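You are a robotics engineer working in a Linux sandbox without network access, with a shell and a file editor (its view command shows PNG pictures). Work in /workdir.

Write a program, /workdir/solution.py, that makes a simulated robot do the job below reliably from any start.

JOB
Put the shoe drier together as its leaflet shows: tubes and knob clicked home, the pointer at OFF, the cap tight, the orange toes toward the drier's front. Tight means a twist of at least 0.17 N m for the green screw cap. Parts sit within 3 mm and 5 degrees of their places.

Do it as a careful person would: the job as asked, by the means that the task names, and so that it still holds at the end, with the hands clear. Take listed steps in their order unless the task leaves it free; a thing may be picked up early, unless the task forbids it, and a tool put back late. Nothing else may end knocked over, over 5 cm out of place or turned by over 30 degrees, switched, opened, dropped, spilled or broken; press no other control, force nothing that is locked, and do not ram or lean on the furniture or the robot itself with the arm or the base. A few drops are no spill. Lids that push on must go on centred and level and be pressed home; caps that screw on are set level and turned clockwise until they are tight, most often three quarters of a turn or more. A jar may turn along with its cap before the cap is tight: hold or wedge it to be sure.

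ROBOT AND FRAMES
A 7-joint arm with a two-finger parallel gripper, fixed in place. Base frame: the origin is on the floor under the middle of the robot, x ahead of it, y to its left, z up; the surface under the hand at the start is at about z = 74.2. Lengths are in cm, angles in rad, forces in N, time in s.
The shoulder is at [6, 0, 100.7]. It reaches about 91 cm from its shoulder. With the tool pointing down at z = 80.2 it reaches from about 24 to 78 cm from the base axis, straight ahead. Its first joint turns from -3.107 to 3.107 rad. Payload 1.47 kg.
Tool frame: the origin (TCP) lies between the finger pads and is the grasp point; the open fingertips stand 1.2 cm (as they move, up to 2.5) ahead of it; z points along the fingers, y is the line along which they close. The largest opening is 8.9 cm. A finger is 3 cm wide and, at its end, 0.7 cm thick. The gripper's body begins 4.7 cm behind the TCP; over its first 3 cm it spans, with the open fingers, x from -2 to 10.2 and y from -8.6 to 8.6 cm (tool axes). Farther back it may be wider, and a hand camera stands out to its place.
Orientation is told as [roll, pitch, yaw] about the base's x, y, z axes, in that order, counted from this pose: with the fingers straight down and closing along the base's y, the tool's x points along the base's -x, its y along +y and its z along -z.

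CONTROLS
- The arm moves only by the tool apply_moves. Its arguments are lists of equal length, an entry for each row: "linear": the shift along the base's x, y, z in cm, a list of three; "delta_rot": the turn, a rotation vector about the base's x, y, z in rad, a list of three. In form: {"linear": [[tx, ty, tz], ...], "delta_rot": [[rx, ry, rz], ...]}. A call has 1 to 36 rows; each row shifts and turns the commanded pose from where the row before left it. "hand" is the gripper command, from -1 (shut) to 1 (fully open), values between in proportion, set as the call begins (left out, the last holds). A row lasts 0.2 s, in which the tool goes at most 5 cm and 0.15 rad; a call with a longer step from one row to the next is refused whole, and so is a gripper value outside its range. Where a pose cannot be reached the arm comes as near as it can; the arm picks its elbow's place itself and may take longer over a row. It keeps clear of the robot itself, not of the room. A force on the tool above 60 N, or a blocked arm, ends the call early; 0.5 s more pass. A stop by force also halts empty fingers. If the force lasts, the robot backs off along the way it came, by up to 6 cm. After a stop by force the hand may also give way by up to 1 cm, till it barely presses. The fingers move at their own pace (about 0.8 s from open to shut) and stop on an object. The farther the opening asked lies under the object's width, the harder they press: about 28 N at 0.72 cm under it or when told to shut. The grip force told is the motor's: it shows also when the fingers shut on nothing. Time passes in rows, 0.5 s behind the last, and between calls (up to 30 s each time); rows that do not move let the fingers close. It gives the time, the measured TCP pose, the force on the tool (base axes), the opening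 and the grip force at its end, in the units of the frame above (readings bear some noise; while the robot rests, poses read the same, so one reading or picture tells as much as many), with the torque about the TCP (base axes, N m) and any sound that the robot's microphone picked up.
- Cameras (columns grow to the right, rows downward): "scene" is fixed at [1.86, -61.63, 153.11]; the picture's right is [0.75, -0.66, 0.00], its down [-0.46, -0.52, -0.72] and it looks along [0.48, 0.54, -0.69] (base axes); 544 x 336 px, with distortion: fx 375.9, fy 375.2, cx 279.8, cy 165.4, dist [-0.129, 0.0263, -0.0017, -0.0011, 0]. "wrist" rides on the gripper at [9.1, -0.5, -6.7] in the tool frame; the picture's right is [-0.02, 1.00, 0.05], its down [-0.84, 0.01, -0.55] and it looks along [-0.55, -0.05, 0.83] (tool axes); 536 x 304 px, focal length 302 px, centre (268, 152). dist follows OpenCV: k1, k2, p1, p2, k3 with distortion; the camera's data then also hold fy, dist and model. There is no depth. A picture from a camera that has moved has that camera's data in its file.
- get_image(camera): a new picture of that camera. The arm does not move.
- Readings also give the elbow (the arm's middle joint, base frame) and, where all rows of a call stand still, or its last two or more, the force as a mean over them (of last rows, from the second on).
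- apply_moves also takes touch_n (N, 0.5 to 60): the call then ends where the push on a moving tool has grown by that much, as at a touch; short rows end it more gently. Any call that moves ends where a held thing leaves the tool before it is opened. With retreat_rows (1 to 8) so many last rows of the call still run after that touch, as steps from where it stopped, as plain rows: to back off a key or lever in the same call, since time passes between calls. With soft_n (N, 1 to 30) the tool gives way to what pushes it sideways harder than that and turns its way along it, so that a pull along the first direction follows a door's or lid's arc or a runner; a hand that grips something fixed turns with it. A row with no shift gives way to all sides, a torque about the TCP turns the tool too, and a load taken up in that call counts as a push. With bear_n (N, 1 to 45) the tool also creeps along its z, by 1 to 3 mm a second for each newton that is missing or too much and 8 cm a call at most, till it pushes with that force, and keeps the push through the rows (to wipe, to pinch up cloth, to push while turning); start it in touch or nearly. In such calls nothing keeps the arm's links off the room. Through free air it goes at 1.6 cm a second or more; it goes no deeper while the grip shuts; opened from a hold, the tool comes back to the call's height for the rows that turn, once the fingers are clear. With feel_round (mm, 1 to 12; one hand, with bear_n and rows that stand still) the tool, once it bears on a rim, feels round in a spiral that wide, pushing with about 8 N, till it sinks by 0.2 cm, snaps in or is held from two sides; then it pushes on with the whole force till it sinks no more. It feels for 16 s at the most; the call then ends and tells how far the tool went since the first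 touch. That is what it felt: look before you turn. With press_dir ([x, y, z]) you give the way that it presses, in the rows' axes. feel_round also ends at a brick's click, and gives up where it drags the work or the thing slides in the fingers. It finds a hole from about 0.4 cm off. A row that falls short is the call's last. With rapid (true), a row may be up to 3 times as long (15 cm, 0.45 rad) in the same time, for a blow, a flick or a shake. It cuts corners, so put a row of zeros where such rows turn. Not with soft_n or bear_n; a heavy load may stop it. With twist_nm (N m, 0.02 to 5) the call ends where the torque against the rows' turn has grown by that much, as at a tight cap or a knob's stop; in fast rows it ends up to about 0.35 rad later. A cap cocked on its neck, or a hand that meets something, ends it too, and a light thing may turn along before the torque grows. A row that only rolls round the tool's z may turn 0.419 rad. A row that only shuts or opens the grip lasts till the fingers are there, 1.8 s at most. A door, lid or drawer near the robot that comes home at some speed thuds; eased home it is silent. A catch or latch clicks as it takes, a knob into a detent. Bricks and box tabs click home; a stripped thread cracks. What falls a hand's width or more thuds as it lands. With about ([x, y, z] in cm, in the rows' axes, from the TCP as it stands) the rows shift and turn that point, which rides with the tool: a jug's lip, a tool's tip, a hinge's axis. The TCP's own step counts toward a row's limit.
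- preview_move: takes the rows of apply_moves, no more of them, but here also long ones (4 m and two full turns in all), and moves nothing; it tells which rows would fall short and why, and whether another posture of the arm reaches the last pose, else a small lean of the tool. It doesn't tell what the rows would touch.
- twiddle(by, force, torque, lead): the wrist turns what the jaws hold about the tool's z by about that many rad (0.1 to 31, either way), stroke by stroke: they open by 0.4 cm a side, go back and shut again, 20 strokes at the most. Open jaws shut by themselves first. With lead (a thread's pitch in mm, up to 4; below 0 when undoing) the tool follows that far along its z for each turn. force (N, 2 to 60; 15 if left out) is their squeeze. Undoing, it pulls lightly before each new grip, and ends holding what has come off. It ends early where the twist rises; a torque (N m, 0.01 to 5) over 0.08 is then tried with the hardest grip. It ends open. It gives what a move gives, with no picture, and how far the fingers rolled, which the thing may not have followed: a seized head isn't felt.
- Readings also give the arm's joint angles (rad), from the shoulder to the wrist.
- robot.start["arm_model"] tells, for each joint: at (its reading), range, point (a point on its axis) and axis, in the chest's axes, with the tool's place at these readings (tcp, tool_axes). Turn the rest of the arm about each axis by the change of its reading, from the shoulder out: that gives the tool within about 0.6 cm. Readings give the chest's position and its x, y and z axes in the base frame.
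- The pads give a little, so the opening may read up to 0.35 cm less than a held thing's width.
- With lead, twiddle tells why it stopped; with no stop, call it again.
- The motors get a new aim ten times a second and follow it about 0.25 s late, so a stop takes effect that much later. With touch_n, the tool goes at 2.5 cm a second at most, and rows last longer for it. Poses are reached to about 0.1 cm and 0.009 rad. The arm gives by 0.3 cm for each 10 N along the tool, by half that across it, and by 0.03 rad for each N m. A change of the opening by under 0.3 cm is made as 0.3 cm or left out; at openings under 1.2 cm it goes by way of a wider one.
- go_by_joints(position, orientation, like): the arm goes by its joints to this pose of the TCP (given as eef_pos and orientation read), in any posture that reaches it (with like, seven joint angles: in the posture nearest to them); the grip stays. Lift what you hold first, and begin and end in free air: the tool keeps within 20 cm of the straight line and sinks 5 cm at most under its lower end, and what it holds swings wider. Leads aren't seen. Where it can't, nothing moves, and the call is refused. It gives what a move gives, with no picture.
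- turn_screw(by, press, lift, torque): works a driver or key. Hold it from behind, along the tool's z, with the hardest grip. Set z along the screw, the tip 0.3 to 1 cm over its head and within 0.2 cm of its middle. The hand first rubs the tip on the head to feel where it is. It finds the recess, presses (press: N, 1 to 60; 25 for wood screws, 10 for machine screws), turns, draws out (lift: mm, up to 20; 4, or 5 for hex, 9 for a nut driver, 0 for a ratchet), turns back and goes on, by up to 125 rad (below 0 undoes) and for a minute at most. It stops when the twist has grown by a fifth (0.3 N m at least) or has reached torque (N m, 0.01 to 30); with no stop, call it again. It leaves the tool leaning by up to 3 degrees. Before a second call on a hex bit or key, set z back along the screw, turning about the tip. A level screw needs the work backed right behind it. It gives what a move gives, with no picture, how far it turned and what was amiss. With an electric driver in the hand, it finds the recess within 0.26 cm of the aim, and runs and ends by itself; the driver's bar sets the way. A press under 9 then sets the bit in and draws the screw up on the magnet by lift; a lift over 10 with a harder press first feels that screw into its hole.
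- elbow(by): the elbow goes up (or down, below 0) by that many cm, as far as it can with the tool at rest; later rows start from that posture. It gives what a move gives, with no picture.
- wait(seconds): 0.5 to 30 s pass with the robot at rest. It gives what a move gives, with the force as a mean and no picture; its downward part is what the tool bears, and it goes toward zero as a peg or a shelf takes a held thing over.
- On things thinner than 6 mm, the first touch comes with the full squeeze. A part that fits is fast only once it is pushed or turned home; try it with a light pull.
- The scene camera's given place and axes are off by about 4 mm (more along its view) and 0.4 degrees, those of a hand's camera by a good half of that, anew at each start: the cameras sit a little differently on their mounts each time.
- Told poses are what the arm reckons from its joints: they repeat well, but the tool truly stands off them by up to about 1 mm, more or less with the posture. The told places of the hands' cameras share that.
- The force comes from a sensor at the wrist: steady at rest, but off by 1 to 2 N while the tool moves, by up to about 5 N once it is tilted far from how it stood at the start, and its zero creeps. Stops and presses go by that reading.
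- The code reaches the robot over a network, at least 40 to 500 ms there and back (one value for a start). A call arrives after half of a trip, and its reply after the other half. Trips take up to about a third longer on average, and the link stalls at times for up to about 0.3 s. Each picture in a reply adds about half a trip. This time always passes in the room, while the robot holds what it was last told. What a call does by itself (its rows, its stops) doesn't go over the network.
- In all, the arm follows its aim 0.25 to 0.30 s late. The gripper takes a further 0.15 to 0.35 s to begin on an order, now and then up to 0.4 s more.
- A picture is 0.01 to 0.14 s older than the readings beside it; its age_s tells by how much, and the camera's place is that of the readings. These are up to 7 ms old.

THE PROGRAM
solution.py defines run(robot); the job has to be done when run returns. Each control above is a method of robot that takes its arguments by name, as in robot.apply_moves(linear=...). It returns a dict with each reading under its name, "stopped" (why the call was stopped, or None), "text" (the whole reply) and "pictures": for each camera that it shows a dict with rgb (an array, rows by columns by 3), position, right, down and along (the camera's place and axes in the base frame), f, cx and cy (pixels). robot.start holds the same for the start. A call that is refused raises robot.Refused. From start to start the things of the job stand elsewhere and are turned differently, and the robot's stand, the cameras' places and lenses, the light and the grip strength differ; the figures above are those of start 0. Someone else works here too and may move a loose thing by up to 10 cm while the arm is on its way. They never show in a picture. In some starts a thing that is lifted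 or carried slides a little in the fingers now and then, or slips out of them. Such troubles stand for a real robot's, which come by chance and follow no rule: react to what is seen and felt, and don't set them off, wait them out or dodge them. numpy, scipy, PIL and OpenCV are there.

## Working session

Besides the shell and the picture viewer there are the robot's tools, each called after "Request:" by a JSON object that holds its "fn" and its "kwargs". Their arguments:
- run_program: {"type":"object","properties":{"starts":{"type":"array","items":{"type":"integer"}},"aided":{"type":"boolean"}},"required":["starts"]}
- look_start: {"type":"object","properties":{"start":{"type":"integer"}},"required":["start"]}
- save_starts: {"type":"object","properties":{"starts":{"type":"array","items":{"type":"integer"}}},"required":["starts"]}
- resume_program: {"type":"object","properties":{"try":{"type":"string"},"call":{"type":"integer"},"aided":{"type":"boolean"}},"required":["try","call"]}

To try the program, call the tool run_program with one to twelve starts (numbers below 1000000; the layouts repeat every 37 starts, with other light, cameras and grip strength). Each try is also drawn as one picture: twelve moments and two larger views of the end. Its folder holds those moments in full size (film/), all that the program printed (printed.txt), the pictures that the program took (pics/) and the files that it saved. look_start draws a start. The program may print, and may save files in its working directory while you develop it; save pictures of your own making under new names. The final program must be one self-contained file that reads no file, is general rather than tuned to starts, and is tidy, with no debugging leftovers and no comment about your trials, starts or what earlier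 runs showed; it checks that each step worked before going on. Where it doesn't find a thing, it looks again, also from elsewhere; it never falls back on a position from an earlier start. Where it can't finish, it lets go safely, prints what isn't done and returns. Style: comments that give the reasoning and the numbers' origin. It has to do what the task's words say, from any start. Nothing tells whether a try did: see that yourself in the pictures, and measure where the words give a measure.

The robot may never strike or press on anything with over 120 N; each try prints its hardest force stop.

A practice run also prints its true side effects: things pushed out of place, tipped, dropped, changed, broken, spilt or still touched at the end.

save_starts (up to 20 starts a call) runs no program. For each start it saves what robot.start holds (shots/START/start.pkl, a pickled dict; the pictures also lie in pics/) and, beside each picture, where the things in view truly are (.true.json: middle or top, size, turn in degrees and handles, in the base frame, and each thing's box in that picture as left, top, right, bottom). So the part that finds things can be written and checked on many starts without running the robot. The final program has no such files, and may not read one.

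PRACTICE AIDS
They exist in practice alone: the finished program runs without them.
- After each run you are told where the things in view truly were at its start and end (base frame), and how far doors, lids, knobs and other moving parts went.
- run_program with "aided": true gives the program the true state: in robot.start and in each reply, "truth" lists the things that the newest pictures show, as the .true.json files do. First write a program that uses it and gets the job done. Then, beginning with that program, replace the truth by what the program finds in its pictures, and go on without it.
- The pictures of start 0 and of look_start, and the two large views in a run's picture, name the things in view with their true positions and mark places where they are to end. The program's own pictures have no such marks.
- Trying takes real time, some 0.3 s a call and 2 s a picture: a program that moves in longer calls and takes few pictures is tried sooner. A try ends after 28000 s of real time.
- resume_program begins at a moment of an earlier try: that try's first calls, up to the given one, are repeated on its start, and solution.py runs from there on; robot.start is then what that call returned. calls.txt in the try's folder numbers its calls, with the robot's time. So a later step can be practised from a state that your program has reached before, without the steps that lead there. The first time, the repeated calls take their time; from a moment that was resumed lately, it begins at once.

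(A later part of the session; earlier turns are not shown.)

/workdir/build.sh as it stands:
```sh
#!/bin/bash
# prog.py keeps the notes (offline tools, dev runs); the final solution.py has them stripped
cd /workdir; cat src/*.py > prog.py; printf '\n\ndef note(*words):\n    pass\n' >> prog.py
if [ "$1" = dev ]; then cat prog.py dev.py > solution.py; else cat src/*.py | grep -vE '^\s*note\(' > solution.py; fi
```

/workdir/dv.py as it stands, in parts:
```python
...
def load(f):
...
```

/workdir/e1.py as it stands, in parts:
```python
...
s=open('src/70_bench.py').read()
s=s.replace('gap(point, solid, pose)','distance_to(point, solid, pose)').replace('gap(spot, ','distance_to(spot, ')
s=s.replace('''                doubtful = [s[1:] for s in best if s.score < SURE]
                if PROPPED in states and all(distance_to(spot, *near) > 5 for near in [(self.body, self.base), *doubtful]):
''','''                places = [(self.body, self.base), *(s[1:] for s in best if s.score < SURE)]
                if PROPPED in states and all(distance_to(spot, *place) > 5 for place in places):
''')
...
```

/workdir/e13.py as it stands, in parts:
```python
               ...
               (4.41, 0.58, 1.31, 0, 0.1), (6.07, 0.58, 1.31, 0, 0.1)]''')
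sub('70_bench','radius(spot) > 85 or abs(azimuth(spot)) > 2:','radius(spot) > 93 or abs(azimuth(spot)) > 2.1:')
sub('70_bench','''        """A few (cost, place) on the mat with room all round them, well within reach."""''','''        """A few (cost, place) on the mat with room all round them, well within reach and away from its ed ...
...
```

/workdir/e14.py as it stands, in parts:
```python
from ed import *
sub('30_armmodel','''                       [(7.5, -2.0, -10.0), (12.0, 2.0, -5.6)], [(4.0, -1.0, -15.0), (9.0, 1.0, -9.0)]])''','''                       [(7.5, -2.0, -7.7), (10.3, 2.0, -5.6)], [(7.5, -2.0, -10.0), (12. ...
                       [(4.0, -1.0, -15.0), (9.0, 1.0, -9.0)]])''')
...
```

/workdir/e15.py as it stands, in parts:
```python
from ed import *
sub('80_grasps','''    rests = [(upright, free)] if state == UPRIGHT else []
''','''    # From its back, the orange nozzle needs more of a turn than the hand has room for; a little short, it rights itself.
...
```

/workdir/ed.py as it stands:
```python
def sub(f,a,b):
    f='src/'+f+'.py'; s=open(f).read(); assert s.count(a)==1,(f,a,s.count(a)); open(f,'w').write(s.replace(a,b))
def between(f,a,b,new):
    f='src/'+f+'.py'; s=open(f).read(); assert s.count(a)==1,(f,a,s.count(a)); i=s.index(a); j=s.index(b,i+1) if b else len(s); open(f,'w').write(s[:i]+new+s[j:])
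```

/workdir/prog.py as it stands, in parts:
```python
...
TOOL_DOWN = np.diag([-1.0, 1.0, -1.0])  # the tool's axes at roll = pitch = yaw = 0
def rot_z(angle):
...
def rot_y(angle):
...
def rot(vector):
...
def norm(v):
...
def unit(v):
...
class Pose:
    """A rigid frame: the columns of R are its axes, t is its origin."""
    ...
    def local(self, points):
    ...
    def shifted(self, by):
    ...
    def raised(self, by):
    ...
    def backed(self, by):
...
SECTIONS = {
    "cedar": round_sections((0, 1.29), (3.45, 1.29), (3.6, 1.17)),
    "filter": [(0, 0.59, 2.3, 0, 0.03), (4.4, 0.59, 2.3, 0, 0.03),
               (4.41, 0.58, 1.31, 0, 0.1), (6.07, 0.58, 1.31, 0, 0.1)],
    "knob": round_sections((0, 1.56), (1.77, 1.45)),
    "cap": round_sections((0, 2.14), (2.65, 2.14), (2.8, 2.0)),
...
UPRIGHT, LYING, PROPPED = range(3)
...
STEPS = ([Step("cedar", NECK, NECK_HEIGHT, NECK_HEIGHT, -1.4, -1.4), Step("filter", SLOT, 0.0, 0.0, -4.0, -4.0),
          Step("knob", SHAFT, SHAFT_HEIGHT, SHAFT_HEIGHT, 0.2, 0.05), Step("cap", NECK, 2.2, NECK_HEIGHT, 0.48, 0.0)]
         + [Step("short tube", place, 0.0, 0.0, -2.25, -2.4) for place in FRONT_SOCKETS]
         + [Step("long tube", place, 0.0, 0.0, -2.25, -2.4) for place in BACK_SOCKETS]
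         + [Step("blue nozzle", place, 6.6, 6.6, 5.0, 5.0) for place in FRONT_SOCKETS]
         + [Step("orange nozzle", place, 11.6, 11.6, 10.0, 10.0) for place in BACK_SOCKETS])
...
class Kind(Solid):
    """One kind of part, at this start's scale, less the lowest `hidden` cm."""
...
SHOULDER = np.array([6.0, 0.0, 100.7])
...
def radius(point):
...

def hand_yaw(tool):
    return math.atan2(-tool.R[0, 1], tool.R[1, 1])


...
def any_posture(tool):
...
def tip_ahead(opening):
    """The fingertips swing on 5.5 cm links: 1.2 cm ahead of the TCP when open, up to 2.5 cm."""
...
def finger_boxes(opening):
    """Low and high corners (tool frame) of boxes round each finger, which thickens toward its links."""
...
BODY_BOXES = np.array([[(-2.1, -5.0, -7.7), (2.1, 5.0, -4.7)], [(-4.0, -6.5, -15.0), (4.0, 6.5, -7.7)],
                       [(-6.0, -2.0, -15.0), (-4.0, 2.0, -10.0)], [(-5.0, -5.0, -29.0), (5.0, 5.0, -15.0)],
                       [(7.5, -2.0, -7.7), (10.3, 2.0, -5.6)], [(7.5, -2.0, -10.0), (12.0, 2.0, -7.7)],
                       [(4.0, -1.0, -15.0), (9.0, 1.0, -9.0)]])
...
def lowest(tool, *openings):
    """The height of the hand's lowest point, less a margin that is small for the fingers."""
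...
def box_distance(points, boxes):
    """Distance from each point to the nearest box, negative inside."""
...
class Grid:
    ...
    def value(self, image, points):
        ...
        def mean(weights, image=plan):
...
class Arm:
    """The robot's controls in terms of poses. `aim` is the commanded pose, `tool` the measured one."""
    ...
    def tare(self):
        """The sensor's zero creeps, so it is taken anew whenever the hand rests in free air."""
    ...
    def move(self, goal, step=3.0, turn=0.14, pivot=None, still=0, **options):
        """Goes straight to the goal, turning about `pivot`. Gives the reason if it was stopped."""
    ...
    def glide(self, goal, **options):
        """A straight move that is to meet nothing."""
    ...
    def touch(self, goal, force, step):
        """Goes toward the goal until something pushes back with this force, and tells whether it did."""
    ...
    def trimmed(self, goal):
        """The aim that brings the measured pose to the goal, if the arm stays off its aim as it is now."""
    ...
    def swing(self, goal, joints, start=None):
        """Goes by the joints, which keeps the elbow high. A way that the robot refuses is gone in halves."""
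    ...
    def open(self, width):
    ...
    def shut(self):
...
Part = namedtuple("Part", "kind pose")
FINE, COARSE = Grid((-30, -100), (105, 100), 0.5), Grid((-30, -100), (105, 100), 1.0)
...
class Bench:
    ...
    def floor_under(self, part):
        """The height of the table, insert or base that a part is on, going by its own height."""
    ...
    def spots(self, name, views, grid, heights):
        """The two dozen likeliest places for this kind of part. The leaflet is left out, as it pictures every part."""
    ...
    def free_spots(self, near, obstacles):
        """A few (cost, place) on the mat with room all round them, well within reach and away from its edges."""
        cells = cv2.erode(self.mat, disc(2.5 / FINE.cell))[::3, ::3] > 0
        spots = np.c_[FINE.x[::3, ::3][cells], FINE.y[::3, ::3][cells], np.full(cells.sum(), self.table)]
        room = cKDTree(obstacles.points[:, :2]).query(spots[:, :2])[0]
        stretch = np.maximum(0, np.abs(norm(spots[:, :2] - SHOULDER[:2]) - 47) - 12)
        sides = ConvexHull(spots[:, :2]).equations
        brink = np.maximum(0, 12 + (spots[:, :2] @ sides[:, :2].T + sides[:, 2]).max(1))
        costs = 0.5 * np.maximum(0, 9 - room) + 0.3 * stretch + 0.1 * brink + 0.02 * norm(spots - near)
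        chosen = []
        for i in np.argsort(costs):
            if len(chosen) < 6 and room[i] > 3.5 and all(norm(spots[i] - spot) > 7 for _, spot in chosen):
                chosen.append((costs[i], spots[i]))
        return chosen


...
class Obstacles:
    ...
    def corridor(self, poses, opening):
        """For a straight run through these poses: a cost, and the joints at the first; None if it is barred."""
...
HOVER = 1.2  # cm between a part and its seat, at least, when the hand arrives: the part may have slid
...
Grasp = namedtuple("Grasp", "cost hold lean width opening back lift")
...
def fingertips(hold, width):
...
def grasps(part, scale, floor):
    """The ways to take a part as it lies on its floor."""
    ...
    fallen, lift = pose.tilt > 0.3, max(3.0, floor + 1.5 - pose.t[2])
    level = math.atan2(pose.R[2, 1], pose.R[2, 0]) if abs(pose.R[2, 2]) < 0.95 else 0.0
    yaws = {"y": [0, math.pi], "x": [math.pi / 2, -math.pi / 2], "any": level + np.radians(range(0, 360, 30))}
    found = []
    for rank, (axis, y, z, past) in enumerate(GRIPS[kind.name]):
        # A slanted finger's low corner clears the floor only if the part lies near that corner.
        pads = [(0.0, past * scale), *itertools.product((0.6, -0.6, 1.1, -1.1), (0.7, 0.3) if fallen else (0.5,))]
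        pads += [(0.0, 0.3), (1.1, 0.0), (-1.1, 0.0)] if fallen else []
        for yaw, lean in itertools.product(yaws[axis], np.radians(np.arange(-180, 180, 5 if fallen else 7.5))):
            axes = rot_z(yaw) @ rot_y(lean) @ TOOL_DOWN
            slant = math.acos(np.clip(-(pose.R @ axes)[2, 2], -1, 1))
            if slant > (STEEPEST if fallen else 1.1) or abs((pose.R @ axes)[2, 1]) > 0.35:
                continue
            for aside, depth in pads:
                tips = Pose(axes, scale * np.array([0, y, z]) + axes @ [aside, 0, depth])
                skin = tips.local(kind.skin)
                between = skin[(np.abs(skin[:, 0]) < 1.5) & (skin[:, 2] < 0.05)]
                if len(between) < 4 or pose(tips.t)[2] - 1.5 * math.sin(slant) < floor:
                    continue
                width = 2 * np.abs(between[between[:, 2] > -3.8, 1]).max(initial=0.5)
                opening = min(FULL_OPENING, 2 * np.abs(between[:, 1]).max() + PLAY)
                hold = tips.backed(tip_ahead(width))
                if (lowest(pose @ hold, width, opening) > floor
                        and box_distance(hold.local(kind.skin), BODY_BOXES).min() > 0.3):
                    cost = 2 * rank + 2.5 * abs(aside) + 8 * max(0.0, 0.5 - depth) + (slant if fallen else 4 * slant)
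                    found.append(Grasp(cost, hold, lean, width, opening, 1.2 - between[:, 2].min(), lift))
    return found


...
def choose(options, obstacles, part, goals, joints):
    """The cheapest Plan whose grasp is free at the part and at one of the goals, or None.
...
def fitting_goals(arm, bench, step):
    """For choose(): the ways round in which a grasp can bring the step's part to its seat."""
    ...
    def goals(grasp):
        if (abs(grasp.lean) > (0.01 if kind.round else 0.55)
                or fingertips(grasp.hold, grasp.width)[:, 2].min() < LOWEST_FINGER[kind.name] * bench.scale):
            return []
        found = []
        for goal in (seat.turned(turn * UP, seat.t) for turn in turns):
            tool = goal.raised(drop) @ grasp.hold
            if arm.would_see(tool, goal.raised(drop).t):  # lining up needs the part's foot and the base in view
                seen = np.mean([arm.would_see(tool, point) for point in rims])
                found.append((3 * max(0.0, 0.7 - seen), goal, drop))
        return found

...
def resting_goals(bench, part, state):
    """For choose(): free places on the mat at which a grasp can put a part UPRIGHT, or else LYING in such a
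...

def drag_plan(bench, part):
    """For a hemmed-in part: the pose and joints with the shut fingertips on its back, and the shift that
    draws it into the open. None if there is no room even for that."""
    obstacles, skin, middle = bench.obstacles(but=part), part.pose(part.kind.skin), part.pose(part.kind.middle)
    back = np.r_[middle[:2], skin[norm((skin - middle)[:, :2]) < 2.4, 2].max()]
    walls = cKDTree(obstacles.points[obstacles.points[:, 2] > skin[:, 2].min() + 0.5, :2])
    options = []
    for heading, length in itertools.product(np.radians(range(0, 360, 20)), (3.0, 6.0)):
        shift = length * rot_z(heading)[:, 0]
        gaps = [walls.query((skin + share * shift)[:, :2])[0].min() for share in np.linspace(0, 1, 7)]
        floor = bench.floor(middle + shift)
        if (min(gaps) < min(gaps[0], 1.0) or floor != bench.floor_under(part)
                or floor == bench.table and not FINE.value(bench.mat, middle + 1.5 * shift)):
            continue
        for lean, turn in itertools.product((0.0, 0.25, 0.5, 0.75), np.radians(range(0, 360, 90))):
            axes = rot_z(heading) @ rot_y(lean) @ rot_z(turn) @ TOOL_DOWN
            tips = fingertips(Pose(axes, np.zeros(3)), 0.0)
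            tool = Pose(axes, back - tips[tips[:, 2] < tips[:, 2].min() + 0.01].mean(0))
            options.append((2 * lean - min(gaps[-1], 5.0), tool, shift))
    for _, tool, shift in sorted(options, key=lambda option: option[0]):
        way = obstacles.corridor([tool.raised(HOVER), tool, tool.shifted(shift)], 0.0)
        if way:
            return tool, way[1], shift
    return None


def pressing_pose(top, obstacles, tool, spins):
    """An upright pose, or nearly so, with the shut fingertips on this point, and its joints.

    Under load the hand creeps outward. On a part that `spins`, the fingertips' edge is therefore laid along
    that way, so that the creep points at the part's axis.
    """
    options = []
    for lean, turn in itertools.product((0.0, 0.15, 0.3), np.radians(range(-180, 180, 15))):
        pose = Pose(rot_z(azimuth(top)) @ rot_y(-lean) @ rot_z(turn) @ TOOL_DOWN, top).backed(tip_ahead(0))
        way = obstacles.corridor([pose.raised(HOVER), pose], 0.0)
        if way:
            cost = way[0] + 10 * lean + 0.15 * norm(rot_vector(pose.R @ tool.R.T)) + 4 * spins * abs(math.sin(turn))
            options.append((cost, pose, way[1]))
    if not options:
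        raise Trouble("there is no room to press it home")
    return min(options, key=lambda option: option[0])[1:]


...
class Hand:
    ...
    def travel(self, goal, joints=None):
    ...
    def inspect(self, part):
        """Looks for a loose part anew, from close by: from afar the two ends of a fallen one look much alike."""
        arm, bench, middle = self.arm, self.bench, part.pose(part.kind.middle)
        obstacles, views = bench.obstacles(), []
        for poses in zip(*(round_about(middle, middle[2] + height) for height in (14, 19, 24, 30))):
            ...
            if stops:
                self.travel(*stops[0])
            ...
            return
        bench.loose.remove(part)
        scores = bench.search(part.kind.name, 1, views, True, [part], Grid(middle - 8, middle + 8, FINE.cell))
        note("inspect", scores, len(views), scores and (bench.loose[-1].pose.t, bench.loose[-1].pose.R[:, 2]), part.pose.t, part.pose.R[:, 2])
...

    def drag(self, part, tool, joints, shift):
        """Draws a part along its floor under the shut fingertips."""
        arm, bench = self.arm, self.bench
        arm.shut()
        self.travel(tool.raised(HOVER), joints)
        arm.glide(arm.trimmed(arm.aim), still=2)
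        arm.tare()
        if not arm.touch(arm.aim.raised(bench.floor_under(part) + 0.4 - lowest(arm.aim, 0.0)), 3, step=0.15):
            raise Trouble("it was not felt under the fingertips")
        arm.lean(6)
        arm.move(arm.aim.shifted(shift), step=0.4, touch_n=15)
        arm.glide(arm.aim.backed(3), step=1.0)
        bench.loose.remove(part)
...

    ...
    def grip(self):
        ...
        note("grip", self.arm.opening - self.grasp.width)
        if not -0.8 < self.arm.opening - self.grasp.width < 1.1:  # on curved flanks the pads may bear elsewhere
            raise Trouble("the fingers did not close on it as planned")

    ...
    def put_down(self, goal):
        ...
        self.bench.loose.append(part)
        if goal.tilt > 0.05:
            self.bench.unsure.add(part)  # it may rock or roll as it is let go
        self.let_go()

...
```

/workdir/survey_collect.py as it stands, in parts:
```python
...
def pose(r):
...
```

View /workdir/v/a.png

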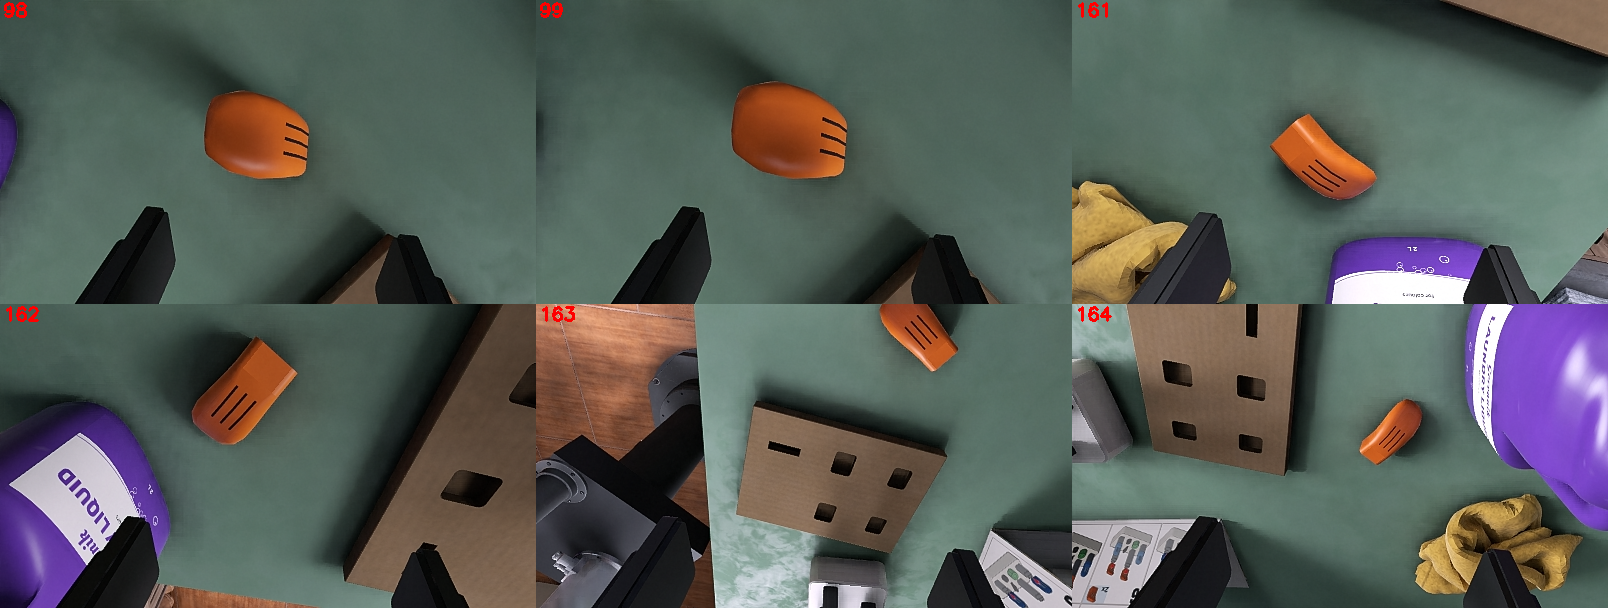

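```bash
cd /workdir && cat > e_.py <<'E'
from ed import *
sub('80_grasps','''                width = 2 * np.abs(between[between''','''                if abs(between[:, 1].max() + between[:, 1].min()) > 0.4:  # one finger would meet the toe and tip it
                    continue
                width = 2 * np.abs(between[between''')
between('80_grasps','def drag_plan','def pressing_pose','''def drag_plan(bench, part):
    """For a part that is hemmed in or far out: the pose and joints with the shut fingers behind it or, failing
    that, on its back, and the shift that draws it into the open. None if there is no room even for that."""
    obstacles, skin, middle = bench.obstacles(but=part), part.pose(part.kind.skin), part.pose(part.kind.middle)
    back, floor = np.r_[middle[:2], skin[norm((skin - middle)[:, :2]) < 2.4, 2].max()], bench.floor_under(part)
    walls = cKDTree(obstacles.points[obstacles.points[:, 2] > skin[:, 2].min() + 0.5, :2])
    hand, options = np.r_[finger_boxes(0.0), BODY_BOXES], []
    for heading, length in itertools.product(np.radians(range(0, 360, 20)), (3.5, 7.0)):
        shift = length * rot_z(heading)[:, 0]
        gaps = [walls.query((skin + share * shift)[:, :2])[0].min() for share in np.linspace(0, 1, 7)]
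        if (min(gaps) < min(gaps[0], 1.0) or bench.floor(middle + shift) != floor
                or floor == bench.table and not FINE.value(bench.mat, middle + 1.5 * shift)):
            continue
        gain = min(gaps[-1], 5.0) - 0.3 * stretch(middle + shift)
        for lean, turn in itertools.product((0.0, 0.25, 0.5, 0.75), np.radians(range(0, 360, 90))):
            axes = rot_z(heading) @ rot_y(lean) @ rot_z(turn) @ TOOL_DOWN
            tips = fingertips(Pose(axes, np.zeros(3)), 0.0)
            tool = Pose(axes, back - tips[tips[:, 2] < tips[:, 2].min() + 0.01].mean(0))
            behind = (tool.raised(floor + 0.4 - back[2]).shifted(-far * unit(shift)) for far in np.arange(2, 10, 0.5))
            rake = next((pose for pose in behind if box_distance(pose.local(skin), hand).min() > 0.4), None)
            options += [(2 * lean - gain, rake, shift)] if rake else []
            options += [(2 * lean - gain + 4, tool, shift)]  # the mat may hold it better than the fingertips do
    for _, tool, shift in sorted(options, key=lambda option: option[0]):
        way = obstacles.corridor([tool.raised(HOVER), tool, tool.shifted(shift)], 0.0)
        if way:
            return tool, way[1], shift
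    return None


''')
sub('30_armmodel','def hand_yaw','''def stretch(points):
    """How far places lie outside the ring in which the hand can work at any slant."""
    return np.maximum(0, np.abs(norm(points[..., :2] - SHOULDER[:2]) - 47) - 12)


def hand_yaw''')
sub('70_bench','        stretch = np.maximum(0, np.abs(norm(spots[:, :2] - SHOULDER[:2]) - 47) - 12)\n','')
sub('70_bench','0.3 * stretch + 0.1','0.3 * stretch(spots) + 0.1')
between('88_hand','    def drag(self','        bench.loose.remove(part)\n        bench.loose.append(Part(part.kind, part.pose.shifted','''    def drag(self, part, tool, joints, shift):
        """Draws a part along its floor with the shut fingers; slowly, as it may wedge under them."""
        arm, bench = self.arm, self.bench
        arm.shut()
        self.travel(tool.raised(HOVER), joints)
        arm.glide(arm.trimmed(arm.aim), still=2)
        arm.tare()
        if arm.touch(arm.aim.raised(bench.floor_under(part) + 0.3 - lowest(arm.tool, 0.0)), 3, step=0.15):
            arm.lean(6)
        arm.move(arm.aim.shifted(shift), step=0.2, touch_n=10)
        arm.glide(arm.aim.shifted(-0.5 * unit(shift)).backed(3), step=0.5)
''')
E
python3 e_.py; ./build.sh dev; cat t20.py; cat t43.py; cat dev_up.py
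```

```text
# Monte-Carlo: planning coverage for fallen parts between their pick place and their seat
from dv import *
from multiprocessing import Pool
def one(arg):
    f,seed=arg; rng=np.random.default_rng(seed)
    b,a,T=pickle.load(open(f,'rb')); b.unsure=set(); b.mistaken=[]; t0=time.process_time()
    b.kinds={n:Kind(n,b.scale) for n in SECTIONS}; b.loose=[Part(b.kinds[k.name],p) for k,p in b.loose]
    def plan(part,goals): return choose(sorted(grasps(part,b.scale,b.floor_under(part)),key=lambda g:g.cost),b.obstacles(but=part),part,goals,a.joints)
    n=seed%12
    for s in STEPS[:n+1]:
        part=[p for p in b.loose if p.kind.name==s.name][0]; b.loose.remove(part)
        if s is not STEPS[n]: b.fitted[s]=s.home
    k=part.kind; A=[x for x in k.attitudes(LYING) if (k.round and k.name!='cedar' or abs(x.R[2,2])<.9) and (k.round or min(abs(x.R[2,:2]))<.3)]
    tree=cKDTree(b.obstacles().points); seat=b.base(b.seat(s,0).t)
    while True:
        p=part.pose.t+rng.uniform(.2,1)*(seat-part.pose.t)+rng.normal(0,5,3); p[2]=b.floor(p); at=A[rng.integers(len(A))]
        pose=Pose(rot_z(rng.uniform(0,7)),p)@at; sk=pose(k.skin); hi=sk[sk[:,2]>p[2]+.7]
        if tree.query(hi)[0].min()>.5 and all(b.floor(q)<=p[2] for q in sk[::5]): break
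    part=Part(k,pose); b.loose.append(part); r=''
    for _ in range(5):
        q=plan(part,resting_goals(b,part,UPRIGHT))
        if q: r+='S%.0f'%q.cost; break
        q=plan(part,resting_goals(b,part,LYING))
        if q: r+='l'; new=q.goal
        else:
            q=drag_plan(b,part)
            if not q: r+='NONE'; break
            r+='d'; new=part.pose.shifted(q[2])
        b.loose.remove(part); part=Part(k,new); b.loose.append(part)
    return '%d:%s %s%s@%.0f %s %.0fs'%(seed,f.split('start')[1][:-4],k.name[:3],(-at.R[2]).round(1).tolist() if 'S' not in r else '',p[2]-b.table,r,time.process_time()-t0)
F=list({f.split('start')[1]:f for f in sorted(glob.glob('v/b_*.pkl'))}.values())
if __name__=='__main__':
  with Pool(2) as p: print(' | '.join(p.map(one,[(F[(i*7+i//12)%len(F)],i) for i in eval(sys.argv[1])],1)))
from dv import *
import prog
from multiprocessing import Pool
def one(f):
    b,a,T=pickle.load(open(f,'rb')); out=[]; t0=time.process_time()
    prog.note=lambda *w: out.append('%s %.1f'%w) if w[0]=='SPARE' and w[1]<-.5 else None
    b.kinds={n:Kind(n,b.scale) for n in SECTIONS}; b.loose=[Part(b.kinds[k.name],p) for k,p in b.loose]
    def plan(part,goals): return choose(sorted(grasps(part,b.scale,b.floor_under(part)),key=lambda g:g.cost),b.obstacles(but=part),part,goals,a.joints)
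    at=within_reach(round_about(b.base.t,109)[-1])
    for s in STEPS:
        parts=[p for p in b.loose if p.kind.name==s.name]
        P=[p for p in (plan(p,fitting_goals(a,b,s)) for p in parts) if p]; tag=''
        if not P:
            P=[p for p in (plan(p,resting_goals(b,p,UPRIGHT)) for p in parts) if p]; tag='stage'
        if not P: out.append(s.name[:3]+' NONE'); part=parts[0]; b.loose.remove(part)
        else:
            p=min(P,key=lambda p:p.cost); part=p.part; g=p.grasp
            if tag or p.cost>4: out.append('%s %s c%.1f/%.1f l%d'%(s.name[:3],tag,p.cost,p.grasp.cost,np.degrees(p.grasp.lean)))
            try:
                t=part.pose@g.hold; b.obstacles().route(at,(t.backed(g.back+1),p.pick_joints),4,None)
                b.loose.remove(part); t=t.raised(g.lift); u=p.goal.raised((s.rim-s.stop)*b.scale+HOVER)@g.hold
                b.obstacles().route((t,any_posture(t)),(u,any_posture(u)),g.width,Part(part.kind,g.hold.inverse()))
                u=(p.goal@g.hold).backed(g.back); at=(u,any_posture(u))
            except Trouble as e: out.append(s.name+str(e))
        b.fitted[s]=s.home
    return f'{f[8:-4]} {time.process_time()-t0:.0f}s '+' | '.join(out)
F={f.split('start')[1]:f for f in sorted(glob.glob('v/b_*.pkl'))}
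with Pool(2) as p: print('\n'.join(p.map(one,F.values(),1)))
b,arm,T=pickle.load(open(list(F.values())[0],'rb'))
pitch = math.atan2(-arm.mount.R[0, 2], arm.mount.R[2, 2])
for distance,outward,_ in RINGS+WIDER_RINGS:
    o=[]
    for angle in np.linspace(-1.8,1.8,19):
        axes = rot_z(angle + math.pi) @ rot_y(pitch + outward) @ TOOL_DOWN
        p=Pose(axes, polar(distance, angle, SURVEY_HEIGHT) - axes @ arm.mount.t); w=within_reach(p)
        o.append('-' if w is None else '%d/%.1f'%(norm(w[0].t-p.t)+.1,w[1][2]))
    print(distance,round(radius(p.t)),' '.join(o))


# ======== practice: lay parts down, drag them, stand them up again; then stop ========
_stock = Job.take_stock
class _Stop(BaseException): pass
def _setup(self, views):
    _stock(self, views); b = self.bench
    rng = np.random.default_rng(int(abs(self.arm.robot.start['eef_pos'][1] * 100)))
    for name, R in [('orange nozzle', rot([-1.65, 0, 0])), [('blue nozzle', rot([1.73, 0, 0])), ('orange nozzle', rot([1.28, 0, 0])), ('orange nozzle', rot_y(1.5))][rng.integers(3)], [('filter', rot_y(1.57)), ('short tube', rot_y(1.57))][rng.integers(2)]]:
        k = b.kinds[name]; at = k.resting(R)
        try:
            for part in [p for p in b.loose if p.kind is k]:
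                ob = b.obstacles(but=part)
                free = [(c + rng.random() * 2, Pose(rot_z(azimuth(s) + y), s)) for c, s in b.free_spots(part.pose.t, ob) for y in np.radians(range(0, 360, 45))]
                for share in (1, .85, .7):
                    rests = [k.resting(rot(rot_vector(at.R) * share) @ rot_z(t)) for t in k.twins]
                    plan = self.plan(part, lambda g: [(c, pl @ r, 2.0) for r in rests if shortfall(k, r, g) is not None for c, pl in free])
                    if plan: break
                if plan: break
            note('SETUP', name, -at.R[2], plan and plan.goal.t)
            if not plan: continue
            self.take(plan, False); self.hand.put_down(plan.goal); self.failed = []
            for n in range(6):
                part = b.loose[-1]; self.hand.inspect(part); part = b.loose[-1]
                if part.pose.tilt < .3: note('SETUP STANDS'); break
                d = n == 0 and rng.random() < .6 and drag_plan(b, part)
                if d: note('DRAG', d[2]); self.hand.drag(part, *d)
                else: self.rearrange([part], False)
        except Trouble as e:
            note('SETUPFAIL', e); self.free_hand(); self.upset.add(name); _stock(self, survey(self.arm, azimuth(b.base.t), RINGS))
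    self.free_hand(); raise Trouble('practice over')
Job.take_stock = _setup
```

```bash
cd /workdir && cat > t53.py <<'E'
# Monte-Carlo: upright nozzles/cedar on the mat at any yaw, moved by up to 10 cm
from dv import *
from multiprocessing import Pool
def one(arg):
    f,seed=arg; rng=np.random.default_rng(seed)
    b,a,T=pickle.load(open(f,'rb')); b.unsure=set(); b.mistaken=[]; t0=time.process_time()
    b.kinds={n:Kind(n,b.scale) for n in SECTIONS}; b.loose=[Part(b.kinds[k.name],p) for k,p in b.loose]
    def plan(part,goals): return choose(sorted(grasps(part,b.scale,b.floor_under(part)),key=lambda g:g.cost),b.obstacles(but=part),part,goals,a.joints)
    far=max((p for p in b.loose if 'nozzle' in p.kind.name),key=lambda p:radius(p.pose.t))
    n=11 if seed%4 else 9; s=STEPS[n]; b.loose=[]
    for x in STEPS[:n]: b.fitted[x]=x.home
    k=b.kinds[s.name]; tree=cKDTree(b.obstacles().points[:,:2])
    while True:
        p=far.pose.t+(seed%2)*rng.uniform(0,10)*rot_z(rng.uniform(0,7))[:,0]
        if seed%2==0 or tree.query(p[:2])[0]>5: break
    part=Part(k,Pose(rot_z(rng.uniform(0,7)),p)); b.loose.append(part); r=''
    for _ in range(4):
        q=plan(part,fitting_goals(a,b,s))
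        if q: r+='F'; break
        q=plan(part,resting_goals(b,part,UPRIGHT)); q2=(not q or q.cost>8) and plan(part,resting_goals(b,part,LYING))
        if q2 and (not q or q2.cost+3<q.cost): q=q2; r+='L'
        if q: r+='S%.0f/%.0f l%d %s '%(q.cost,q.grasp.cost,np.degrees(q.grasp.lean),'y' if abs(q.grasp.hold.R[1,1])>.5 else 'x'); new=q.goal
        else:
            q=drag_plan(b,part)
            if not q: r+='NONE'; break
            r+='d%.0f '%(q[0].t[2]-b.table); new=part.pose.shifted(q[2])
        b.loose.remove(part); part=Part(k,new); b.loose.append(part)
    return None if r=='F' else '%d:%s %s r%.0f %s %.0fs'%(seed,f.split('start')[1][:-4],k.name[:3],radius(p),r,time.process_time()-t0)
F=list({f.split('start')[1]:f for f in sorted(glob.glob('v/b_*.pkl'))}.values())
if __name__=='__main__':
  print(len(F))
  with Pool(2) as p: print(' | '.join(filter(None,p.map(one,[(F[(i*7+i//12)%len(F)],i) for i in eval(sys.argv[1])],1))))
E
time python3 t53.py 'range(120)'; time python3 t20.py 'range(72)'
```

```text
20
7:4 ora r78 S5/4 l59 x F 1s | 9:21 ora r74 d3 d3 d11 F 15s | 13:7 ora r77 d11 F 6s | 17:13 ora r85 S9/7 l52 y F 4s | 34:13 ora r76 d11 S3/2 l22 x F 7s | 58:5 ora r76 S4/2 l29 x F 1s | 65:13 ora r76 S2/1 l14 x F 1s | 75:6 ora r75 d3 d11 d3 F 14s | 79:16 ora r84 d12 d12 F 16s | 82:13 ora r76 d11 d11 F 12s | 87:12 ora r79 d11 d3 d11 d3  25s | 89:5 ora r79 d11 S4/2 l22 x F 6s | 90:14 ora r74 d3 d3 d12 d3  25s | 99:19 ora r80 d10 d10 F 11s | 103:4 ora r74 d3 d12 d3 d11  26s | 105:21 ora r77 d11 F 5s | 106:5 ora r76 S16/11 l-59 x F 4s | 113:13 ora r77 S10/7 l52 y F 5s | 115:9 ora r72 d11 F 7s | 117:3 ora r73 d3 d3 d11 d3  27s | 119:2 ora r77 d3 S10/8 l59 y F 9s
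0:13 ced@6 S5 1s | 1:10 fil@6 lS9 3s | 2:9 kno@2 lS7 8s | 3:19 cap@2 lS5 13s | 4:3 sho@6 S3 0s | 5:11 sho@6 S7 1s | 6:2 lon@2 S6 0s | 7:4 lon@2 S5 0s | 8:12 blu@0 dS5 6s | 9:21 blu@2 S8 0s | 10:5 ora@0 lS8 4s | 11:14 ora@0 dS7 10s | 12:0 ced@2 S3 0s | 13:7 fil@0 lS10 3s | 14:16 kno@6 lS8 12s | 15:1 cap@2 lS10 4s | 16:8 sho@6 S4 0s | 17:13 sho@6 S7 0s | 18:10 lon@2 lS2 3s | 19:9 lon@2 S4 1s | 20:19 blu@0 dS4 6s | 21:3 blu@2 lS7 4s | 22:11 ora@0 S7 0s | 23:2 ora@0 dlS6 11s | 24:5 ced[1.0, -0.0, -0.0]@0 NONE 5s | 25:14 fil@6 S10 0s | 26:34 kno@6 S9 1s | 27:6 cap@2 S4 1s | 28:15 sho@6 S11 0s | 29:0 sho@2 S4 0s | 30:7 lon@0 S2 1s | 31:16 lon@6 S5 0s | 32:1 blu@0 lS2 4s | 33:8 blu@0 dS5 7s | 34:13 ora@2 S6 1s | 35:10 ora@0 S7 0s | 36:11 ced@0 S9 1s | 37:2 fil@2 S3 1s | 38:4 kno@6 S5 1s | 39:12 cap@6 S2 1s | 40:21 sho@6 S7 1s | 41:5 sho@6 S7 0s | 42:14 lon@6 S6 1s | 43:34 lon@2 S4 1s | 44:6 blu@0 S2 0s | 45:15 blu@0 lS8 4s | 46:0 ora@0 S6 0s | 47:7 ora@0 S7 1s | 48:13 ced@6 lS9 3s | 49:10 fil@6 lS1 2s | 50:9 kno@2 lS6 8s | 51:19 cap@6 S11 1s | 52:3 sho@6 dS6 5s | 53:11 sho@2 S6 0s | 54:2 lon@0 ddS9 10s | 55:4 lon@2 S6 0s | 56:12 blu[-1.0, -0.0, -0.0]@0 ddddd 40s | 57:21 blu@0 dlS8 9s | 58:5 ora@0 S8 0s | 59:14 ora@0 S11 1s | 60:0 ced@2 lS1 2s | 61:7 fil@0 dS6 7s | 62:16 kno@2 lS7 5s | 63:1 cap@2 lS8 9s | 64:8 sho@6 S7 1s | 65:13 sho@2 S6 0s | 66:10 lon@0 dlS4 7s | 67:9 lon@2 S4 1s | 68:19 blu@0 S6 1s | 69:3 blu@2 lS7 5s | 70:11 ora@0 lS8 7s | 71:2 ora@0 lS7 6s
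real	2m9.786s
user	3m58.176s
sys	0m1.973s

real	2m9.461s
user	4m14.328s
sys	0m1.444s
```

```bash
cd /workdir && cat > x2.py <<'E'


def run(robot):
    np.set_printoptions(precision=2, suppress=True, linewidth=200)
    arm = Arm(robot); k = SCALE
    def truth(tag):
        r = robot.get_image(camera='wrist')
        t = [x for x in r['truth'] if 'orange' in x['name'] and x['centre'][2] < 88]
        print(tag, arm.opening, arm.force, arm.tool.t, [{a: b for a, b in x.items() if a not in ('name', 'box', 'handles')} for x in t][:1])
        return t[0]
    for roll in (0.17, 0.33):
        arm.open(8)
        t = truth('before'); R = rot_z(np.radians(t['yaw'])); pose = Pose(R, np.r_[t['centre'][:2], t['foot_top_z'][0]] + R @ [0, 1.25 * k, 0])
        opts = []
        for yaw, s in itertools.product((1.57, -1.57), (1, -1)):
            axes = rot_z(yaw) @ rot([s * roll, 0, 0]) @ TOOL_DOWN
            tool = pose @ Pose(axes, k * np.array([0, -1, 5.8]) + axes @ [0, 0, 1.6]).backed(tip_ahead(4.4))
            q = any_posture(tool)
            if q is not None: opts.append((abs(q[6] - arm.joints[6]), tool))
        tool = min(opts, key=lambda o: o[0])[1]
        arm.swing(tool.backed(8), any_posture(tool.backed(8)))
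        arm.touch(arm.trimmed(tool), 6, .4)
        arm.shut(); truth('shut')
        arm.glide(arm.aim.raised(3)); truth('lifted')
        arm.touch(arm.aim.raised(-4), 3, .2)
        arm.open(arm.opening + 1.3)
        arm.glide(arm.aim.backed(7), step=1.0); truth('left')
E
S=$(python3 -c "
import pickle;L=pickle.load(open('runs/019_start131/log.pkl','rb'));print(L[-1]['base'][2])"); sed -i "s/SCALE/$S/" x2.py; cat prog.py x2.py > solution.py; echo $S
```

```text
0.9463222048320826
```

Request:
{"fn": "resume_program", "kwargs": {"try": "019_start131", "call": 477, "aided": true}}

```text
start 131: the program ran to its end; ended at 776 s after 25 calls; force stops 0; side effects: none; picture: runs/021_start131/film.png
truly, at the start (base frame, cm): shoe drier base middle [41.9, 34.9, 76.7], turned -44.0 degrees; orange shoe nozzle middle [18.0, 74.0, 77.3], turned -105.0 degrees; blue glove nozzle middle [50.6, 44.7, 77.1], turned 140.0 degrees; orange shoe nozzle middle [25.5, 36.2, 77.3], turned 175.0 degrees; blue glove nozzle middle [42.6, -1.6, 77.1], turned 27.0 degrees; air filter middle [9.8, 51.0, 77.0], turned 123.0 degrees; cedar scent block middle [35.7, 59.7, 75.0], turned 125.0 degrees; long air tube middle [62.8, 14.1, 80.7], turned 124.0 degrees; short air tube middle [23.9, 60.1, 78.3], turned -58.0 degrees; long air tube middle [57.5, 21.9, 80.7], turned -55.0 degrees; short air tube middle [29.0, 52.1, 78.3], turned 123.0 degrees; green screw cap middle [46.8, 6.7, 76.5], turned -141.0 degrees; black timer knob middle [13.9, 44.7, 76.1], turned -124.0 degrees; packing insert middle [53.0, 13.1, 74.3], turned -56.0 degrees; oven cleaner can middle [81.0, 23.5, 84.1], turned -167.0 degrees
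truly, at the end (base frame, cm): shoe drier base middle [41.8, 34.8, 76.7], turned -44.0 degrees; orange shoe nozzle middle [18.1, 74.1, 77.3], turned -104.0 degrees; blue glove nozzle middle [46.1, 26.7, 87.5], turned 136.0 degrees; orange shoe nozzle middle [39.8, 40.4, 92.5], turned -44.0 degrees; blue glove nozzle middle [33.6, 38.8, 87.5], turned 136.0 degrees; long air tube middle [48.3, 33.9, 83.4], turned 136.0 degrees; short air tube middle [46.1, 26.7, 81.0], turned 136.0 degrees; long air tube middle [40.6, 41.3, 83.4], turned -44.0 degrees; short air tube middle [33.6, 38.9, 81.0], turned 136.0 degrees; green screw cap middle [37.7, 34.6, 80.4], turned 167.0 degrees; black timer knob middle [41.7, 30.8, 79.9], turned -44.0 degrees; packing insert middle [19.1, 51.4, 74.3], turned -57.0 degrees; laundry detergent middle [-6.5, 75.4, 87.6], turned 54.0 degrees; yellow t-shirt middle [12.8, 99.7, 75.9], its own corners (two of the hem, then the upper outer ends) [[14.7, 100.2, 73.4], [8.3, 102.5, 73.4], [4.3, 104.0, 73.8], [22.6, 98.3, 73.4]], the middle of its top edge [5.4, 108.5, 73.5], 24% lying open
truly, parts that move: card box left lid wing turns from 90 (shut) to 0 (open) degrees: 0 at the start, 0 to 0 on the way, 0 at the end; card box left back ear turns from 90 (shut) to 0 (open) degrees: 0 at the start, 0 to 0 on the way, 0 at the end; card box lid turns from 90 (shut) to 0 (open) degrees: 0 at the start, 0 to 0 on the way, 0 at the end; card box lid flap turns from 90 (shut) to 0 (open) degrees: 0 at the start, 0 to 0 on the way, 0 at the end
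before 7.96 [-0.32  0.4   0.49] [ 17.64  68.2  103.21] [{'centre': [18.0, 74.0, 77.3], 'size': [4.4, 5.1, 8.1], 'yaw': -105.0, 'tilt': 0, 'foot_top_z': [73.3, 81.4]}]
shut 4.39 [-0.05  0.12  0.49] [18.06 73.69 79.63] [{'centre': [18.0, 73.9, 77.4], 'size': [4.4, 5.1, 8.1], 'yaw': -105.0, 'tilt': 2, 'foot_top_z': [73.3, 81.5]}]
lifted 4.39 [-0.5  0.1 -0.6] [18.03 73.54 82.4 ] [{'centre': [18.0, 73.8, 80.3], 'size': [4.4, 5.1, 8.1], 'yaw': -105.0, 'tilt': 2, 'foot_top_z': [76.2, 84.4]}]
left 5.67 [-0.2  0.3  0.1] [17.74 72.55 86.5 ] [{'centre': [18.0, 74.0, 77.3], 'size': [4.4, 5.1, 8.1], 'yaw': -105.0, 'tilt': 0, 'foot_top_z': [73.3, 81.4]}]
before 7.96 [-0.25  0.25  0.22] [17.74 72.57 86.54] [{'centre': [18.0, 74.0, 77.3], 'size': [4.4, 5.1, 8.1], 'yaw': -105.0, 'tilt': 0, 'foot_top_z': [73.3, 81.4]}]
shut 4.89 [0.06 0.26 1.34] [18.07 73.7  79.55] [{'centre': [18.0, 74.1, 77.3], 'size': [4.4, 5.1, 8.1], 'yaw': -105.0, 'tilt': 0, 'foot_top_z': [73.3, 81.4]}]
lifted 4.84 [0.2 1.2 0.6] [18.19 73.75 82.51] [{'centre': [18.1, 74.1, 80.3], 'size': [4.4, 5.1, 8.1], 'yaw': -105.0, 'tilt': 0, 'foot_top_z': [76.3, 84.4]}]
left 6.11 [-0.2  0.4  0. ] [17.49 71.46 86.21] [{'centre': [18.1, 74.1, 77.3], 'size': [4.4, 5.1, 8.1], 'yaw': -104.0, 'tilt': 0, 'foot_top_z': [73.3, 81.4]}]
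```

```bash
cd /workdir && cat > e_.py <<'E'
from ed import *
sub('80_grasps','''        for yaw, lean in itertools.product(yaws[axis], np.radians(np.arange(-180, 180, 5 if fallen else 7.5))):
            axes = rot_z(yaw) @ rot_y(lean) @ TOOL_DOWN
''','''        # The orange nozzle's rounded flanks also hold in a hand that is canted sideways, which reaches farther out.
        cants = (0.0, 0.17, -0.17, 0.33, -0.33) if (kind.name, rank) == ("orange nozzle", 0) else (0.0,)
        leans = np.radians(np.arange(-180, 180, 5 if fallen else 7.5))
        for yaw, lean, cant in itertools.product(yaws[axis], leans, cants):
            axes = rot_z(yaw) @ rot_y(lean) @ rot([cant, 0, 0]) @ TOOL_DOWN
''')
sub('80_grasps','for aside, depth in pads:','for aside, depth in pads[:3] if cant else pads:')
sub('80_grasps','''                    found.append(Grasp(cost, hold,''','''                    cost += 8 * abs(cant)
                    found.append(Grasp(cost, hold,''')
sub('80_grasps','''        if (abs(grasp.lean) > (0.01 if kind.round else 0.55)
''','''        if (abs(grasp.lean) > (0.01 if kind.round else 0.55) or abs(grasp.hold.R[2, 1]) > 0.01
''')
sub('88_hand','if not -0.8 < self.arm.opening - self.grasp.width < 1.1:','if abs(self.arm.opening - self.grasp.width) > 1.1:')
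sub('88_hand','''        if goal.tilt > 0.05:
            self.bench.unsure.add(part)''','''        self.bench.unsure.add(part)''')
E
python3 e_.py; ./build.sh dev; time python3 t53.py 'range(120)'
```

```text
20
7:4 ora r78 S4/3 l-14 x F 1s | 9:21 ora r74 S3/2 l7 x F 1s | 13:7 ora r77 S4/3 l14 x F 1s | 17:13 ora r85 S9/7 l52 y F 6s | 34:13 ora r76 S4/3 l-14 x F 1s | 58:5 ora r76 S4/2 l29 x F 1s | 65:13 ora r76 S2/1 l14 x F 1s | 75:6 ora r75 S3/2 l0 x F 1s | 79:16 ora r84 d12 S5/3 l22 x F 11s | 82:13 ora r76 S4/3 l-14 x F 1s | 87:12 ora r79 S5/4 l0 x F 1s | 89:5 ora r79 S6/4 l7 x F 2s | 90:14 ora r74 S3/2 l0 x F 1s | 99:19 ora r80 S6/5 l-22 x F 1s | 103:4 ora r74 S3/2 l0 x F 1s | 105:21 ora r77 S5/4 l0 x F 1s | 106:5 ora r76 S4/2 l0 x F 1s | 113:13 ora r77 S4/3 l-14 x F 1s | 115:9 ora r72 S3/2 l-7 x F 1s | 117:3 ora r73 S3/2 l0 x F 1s | 119:2 ora r77 S5/4 l0 x F 1s
real	0m33.185s
user	1m2.948s
sys	0m0.466s
```

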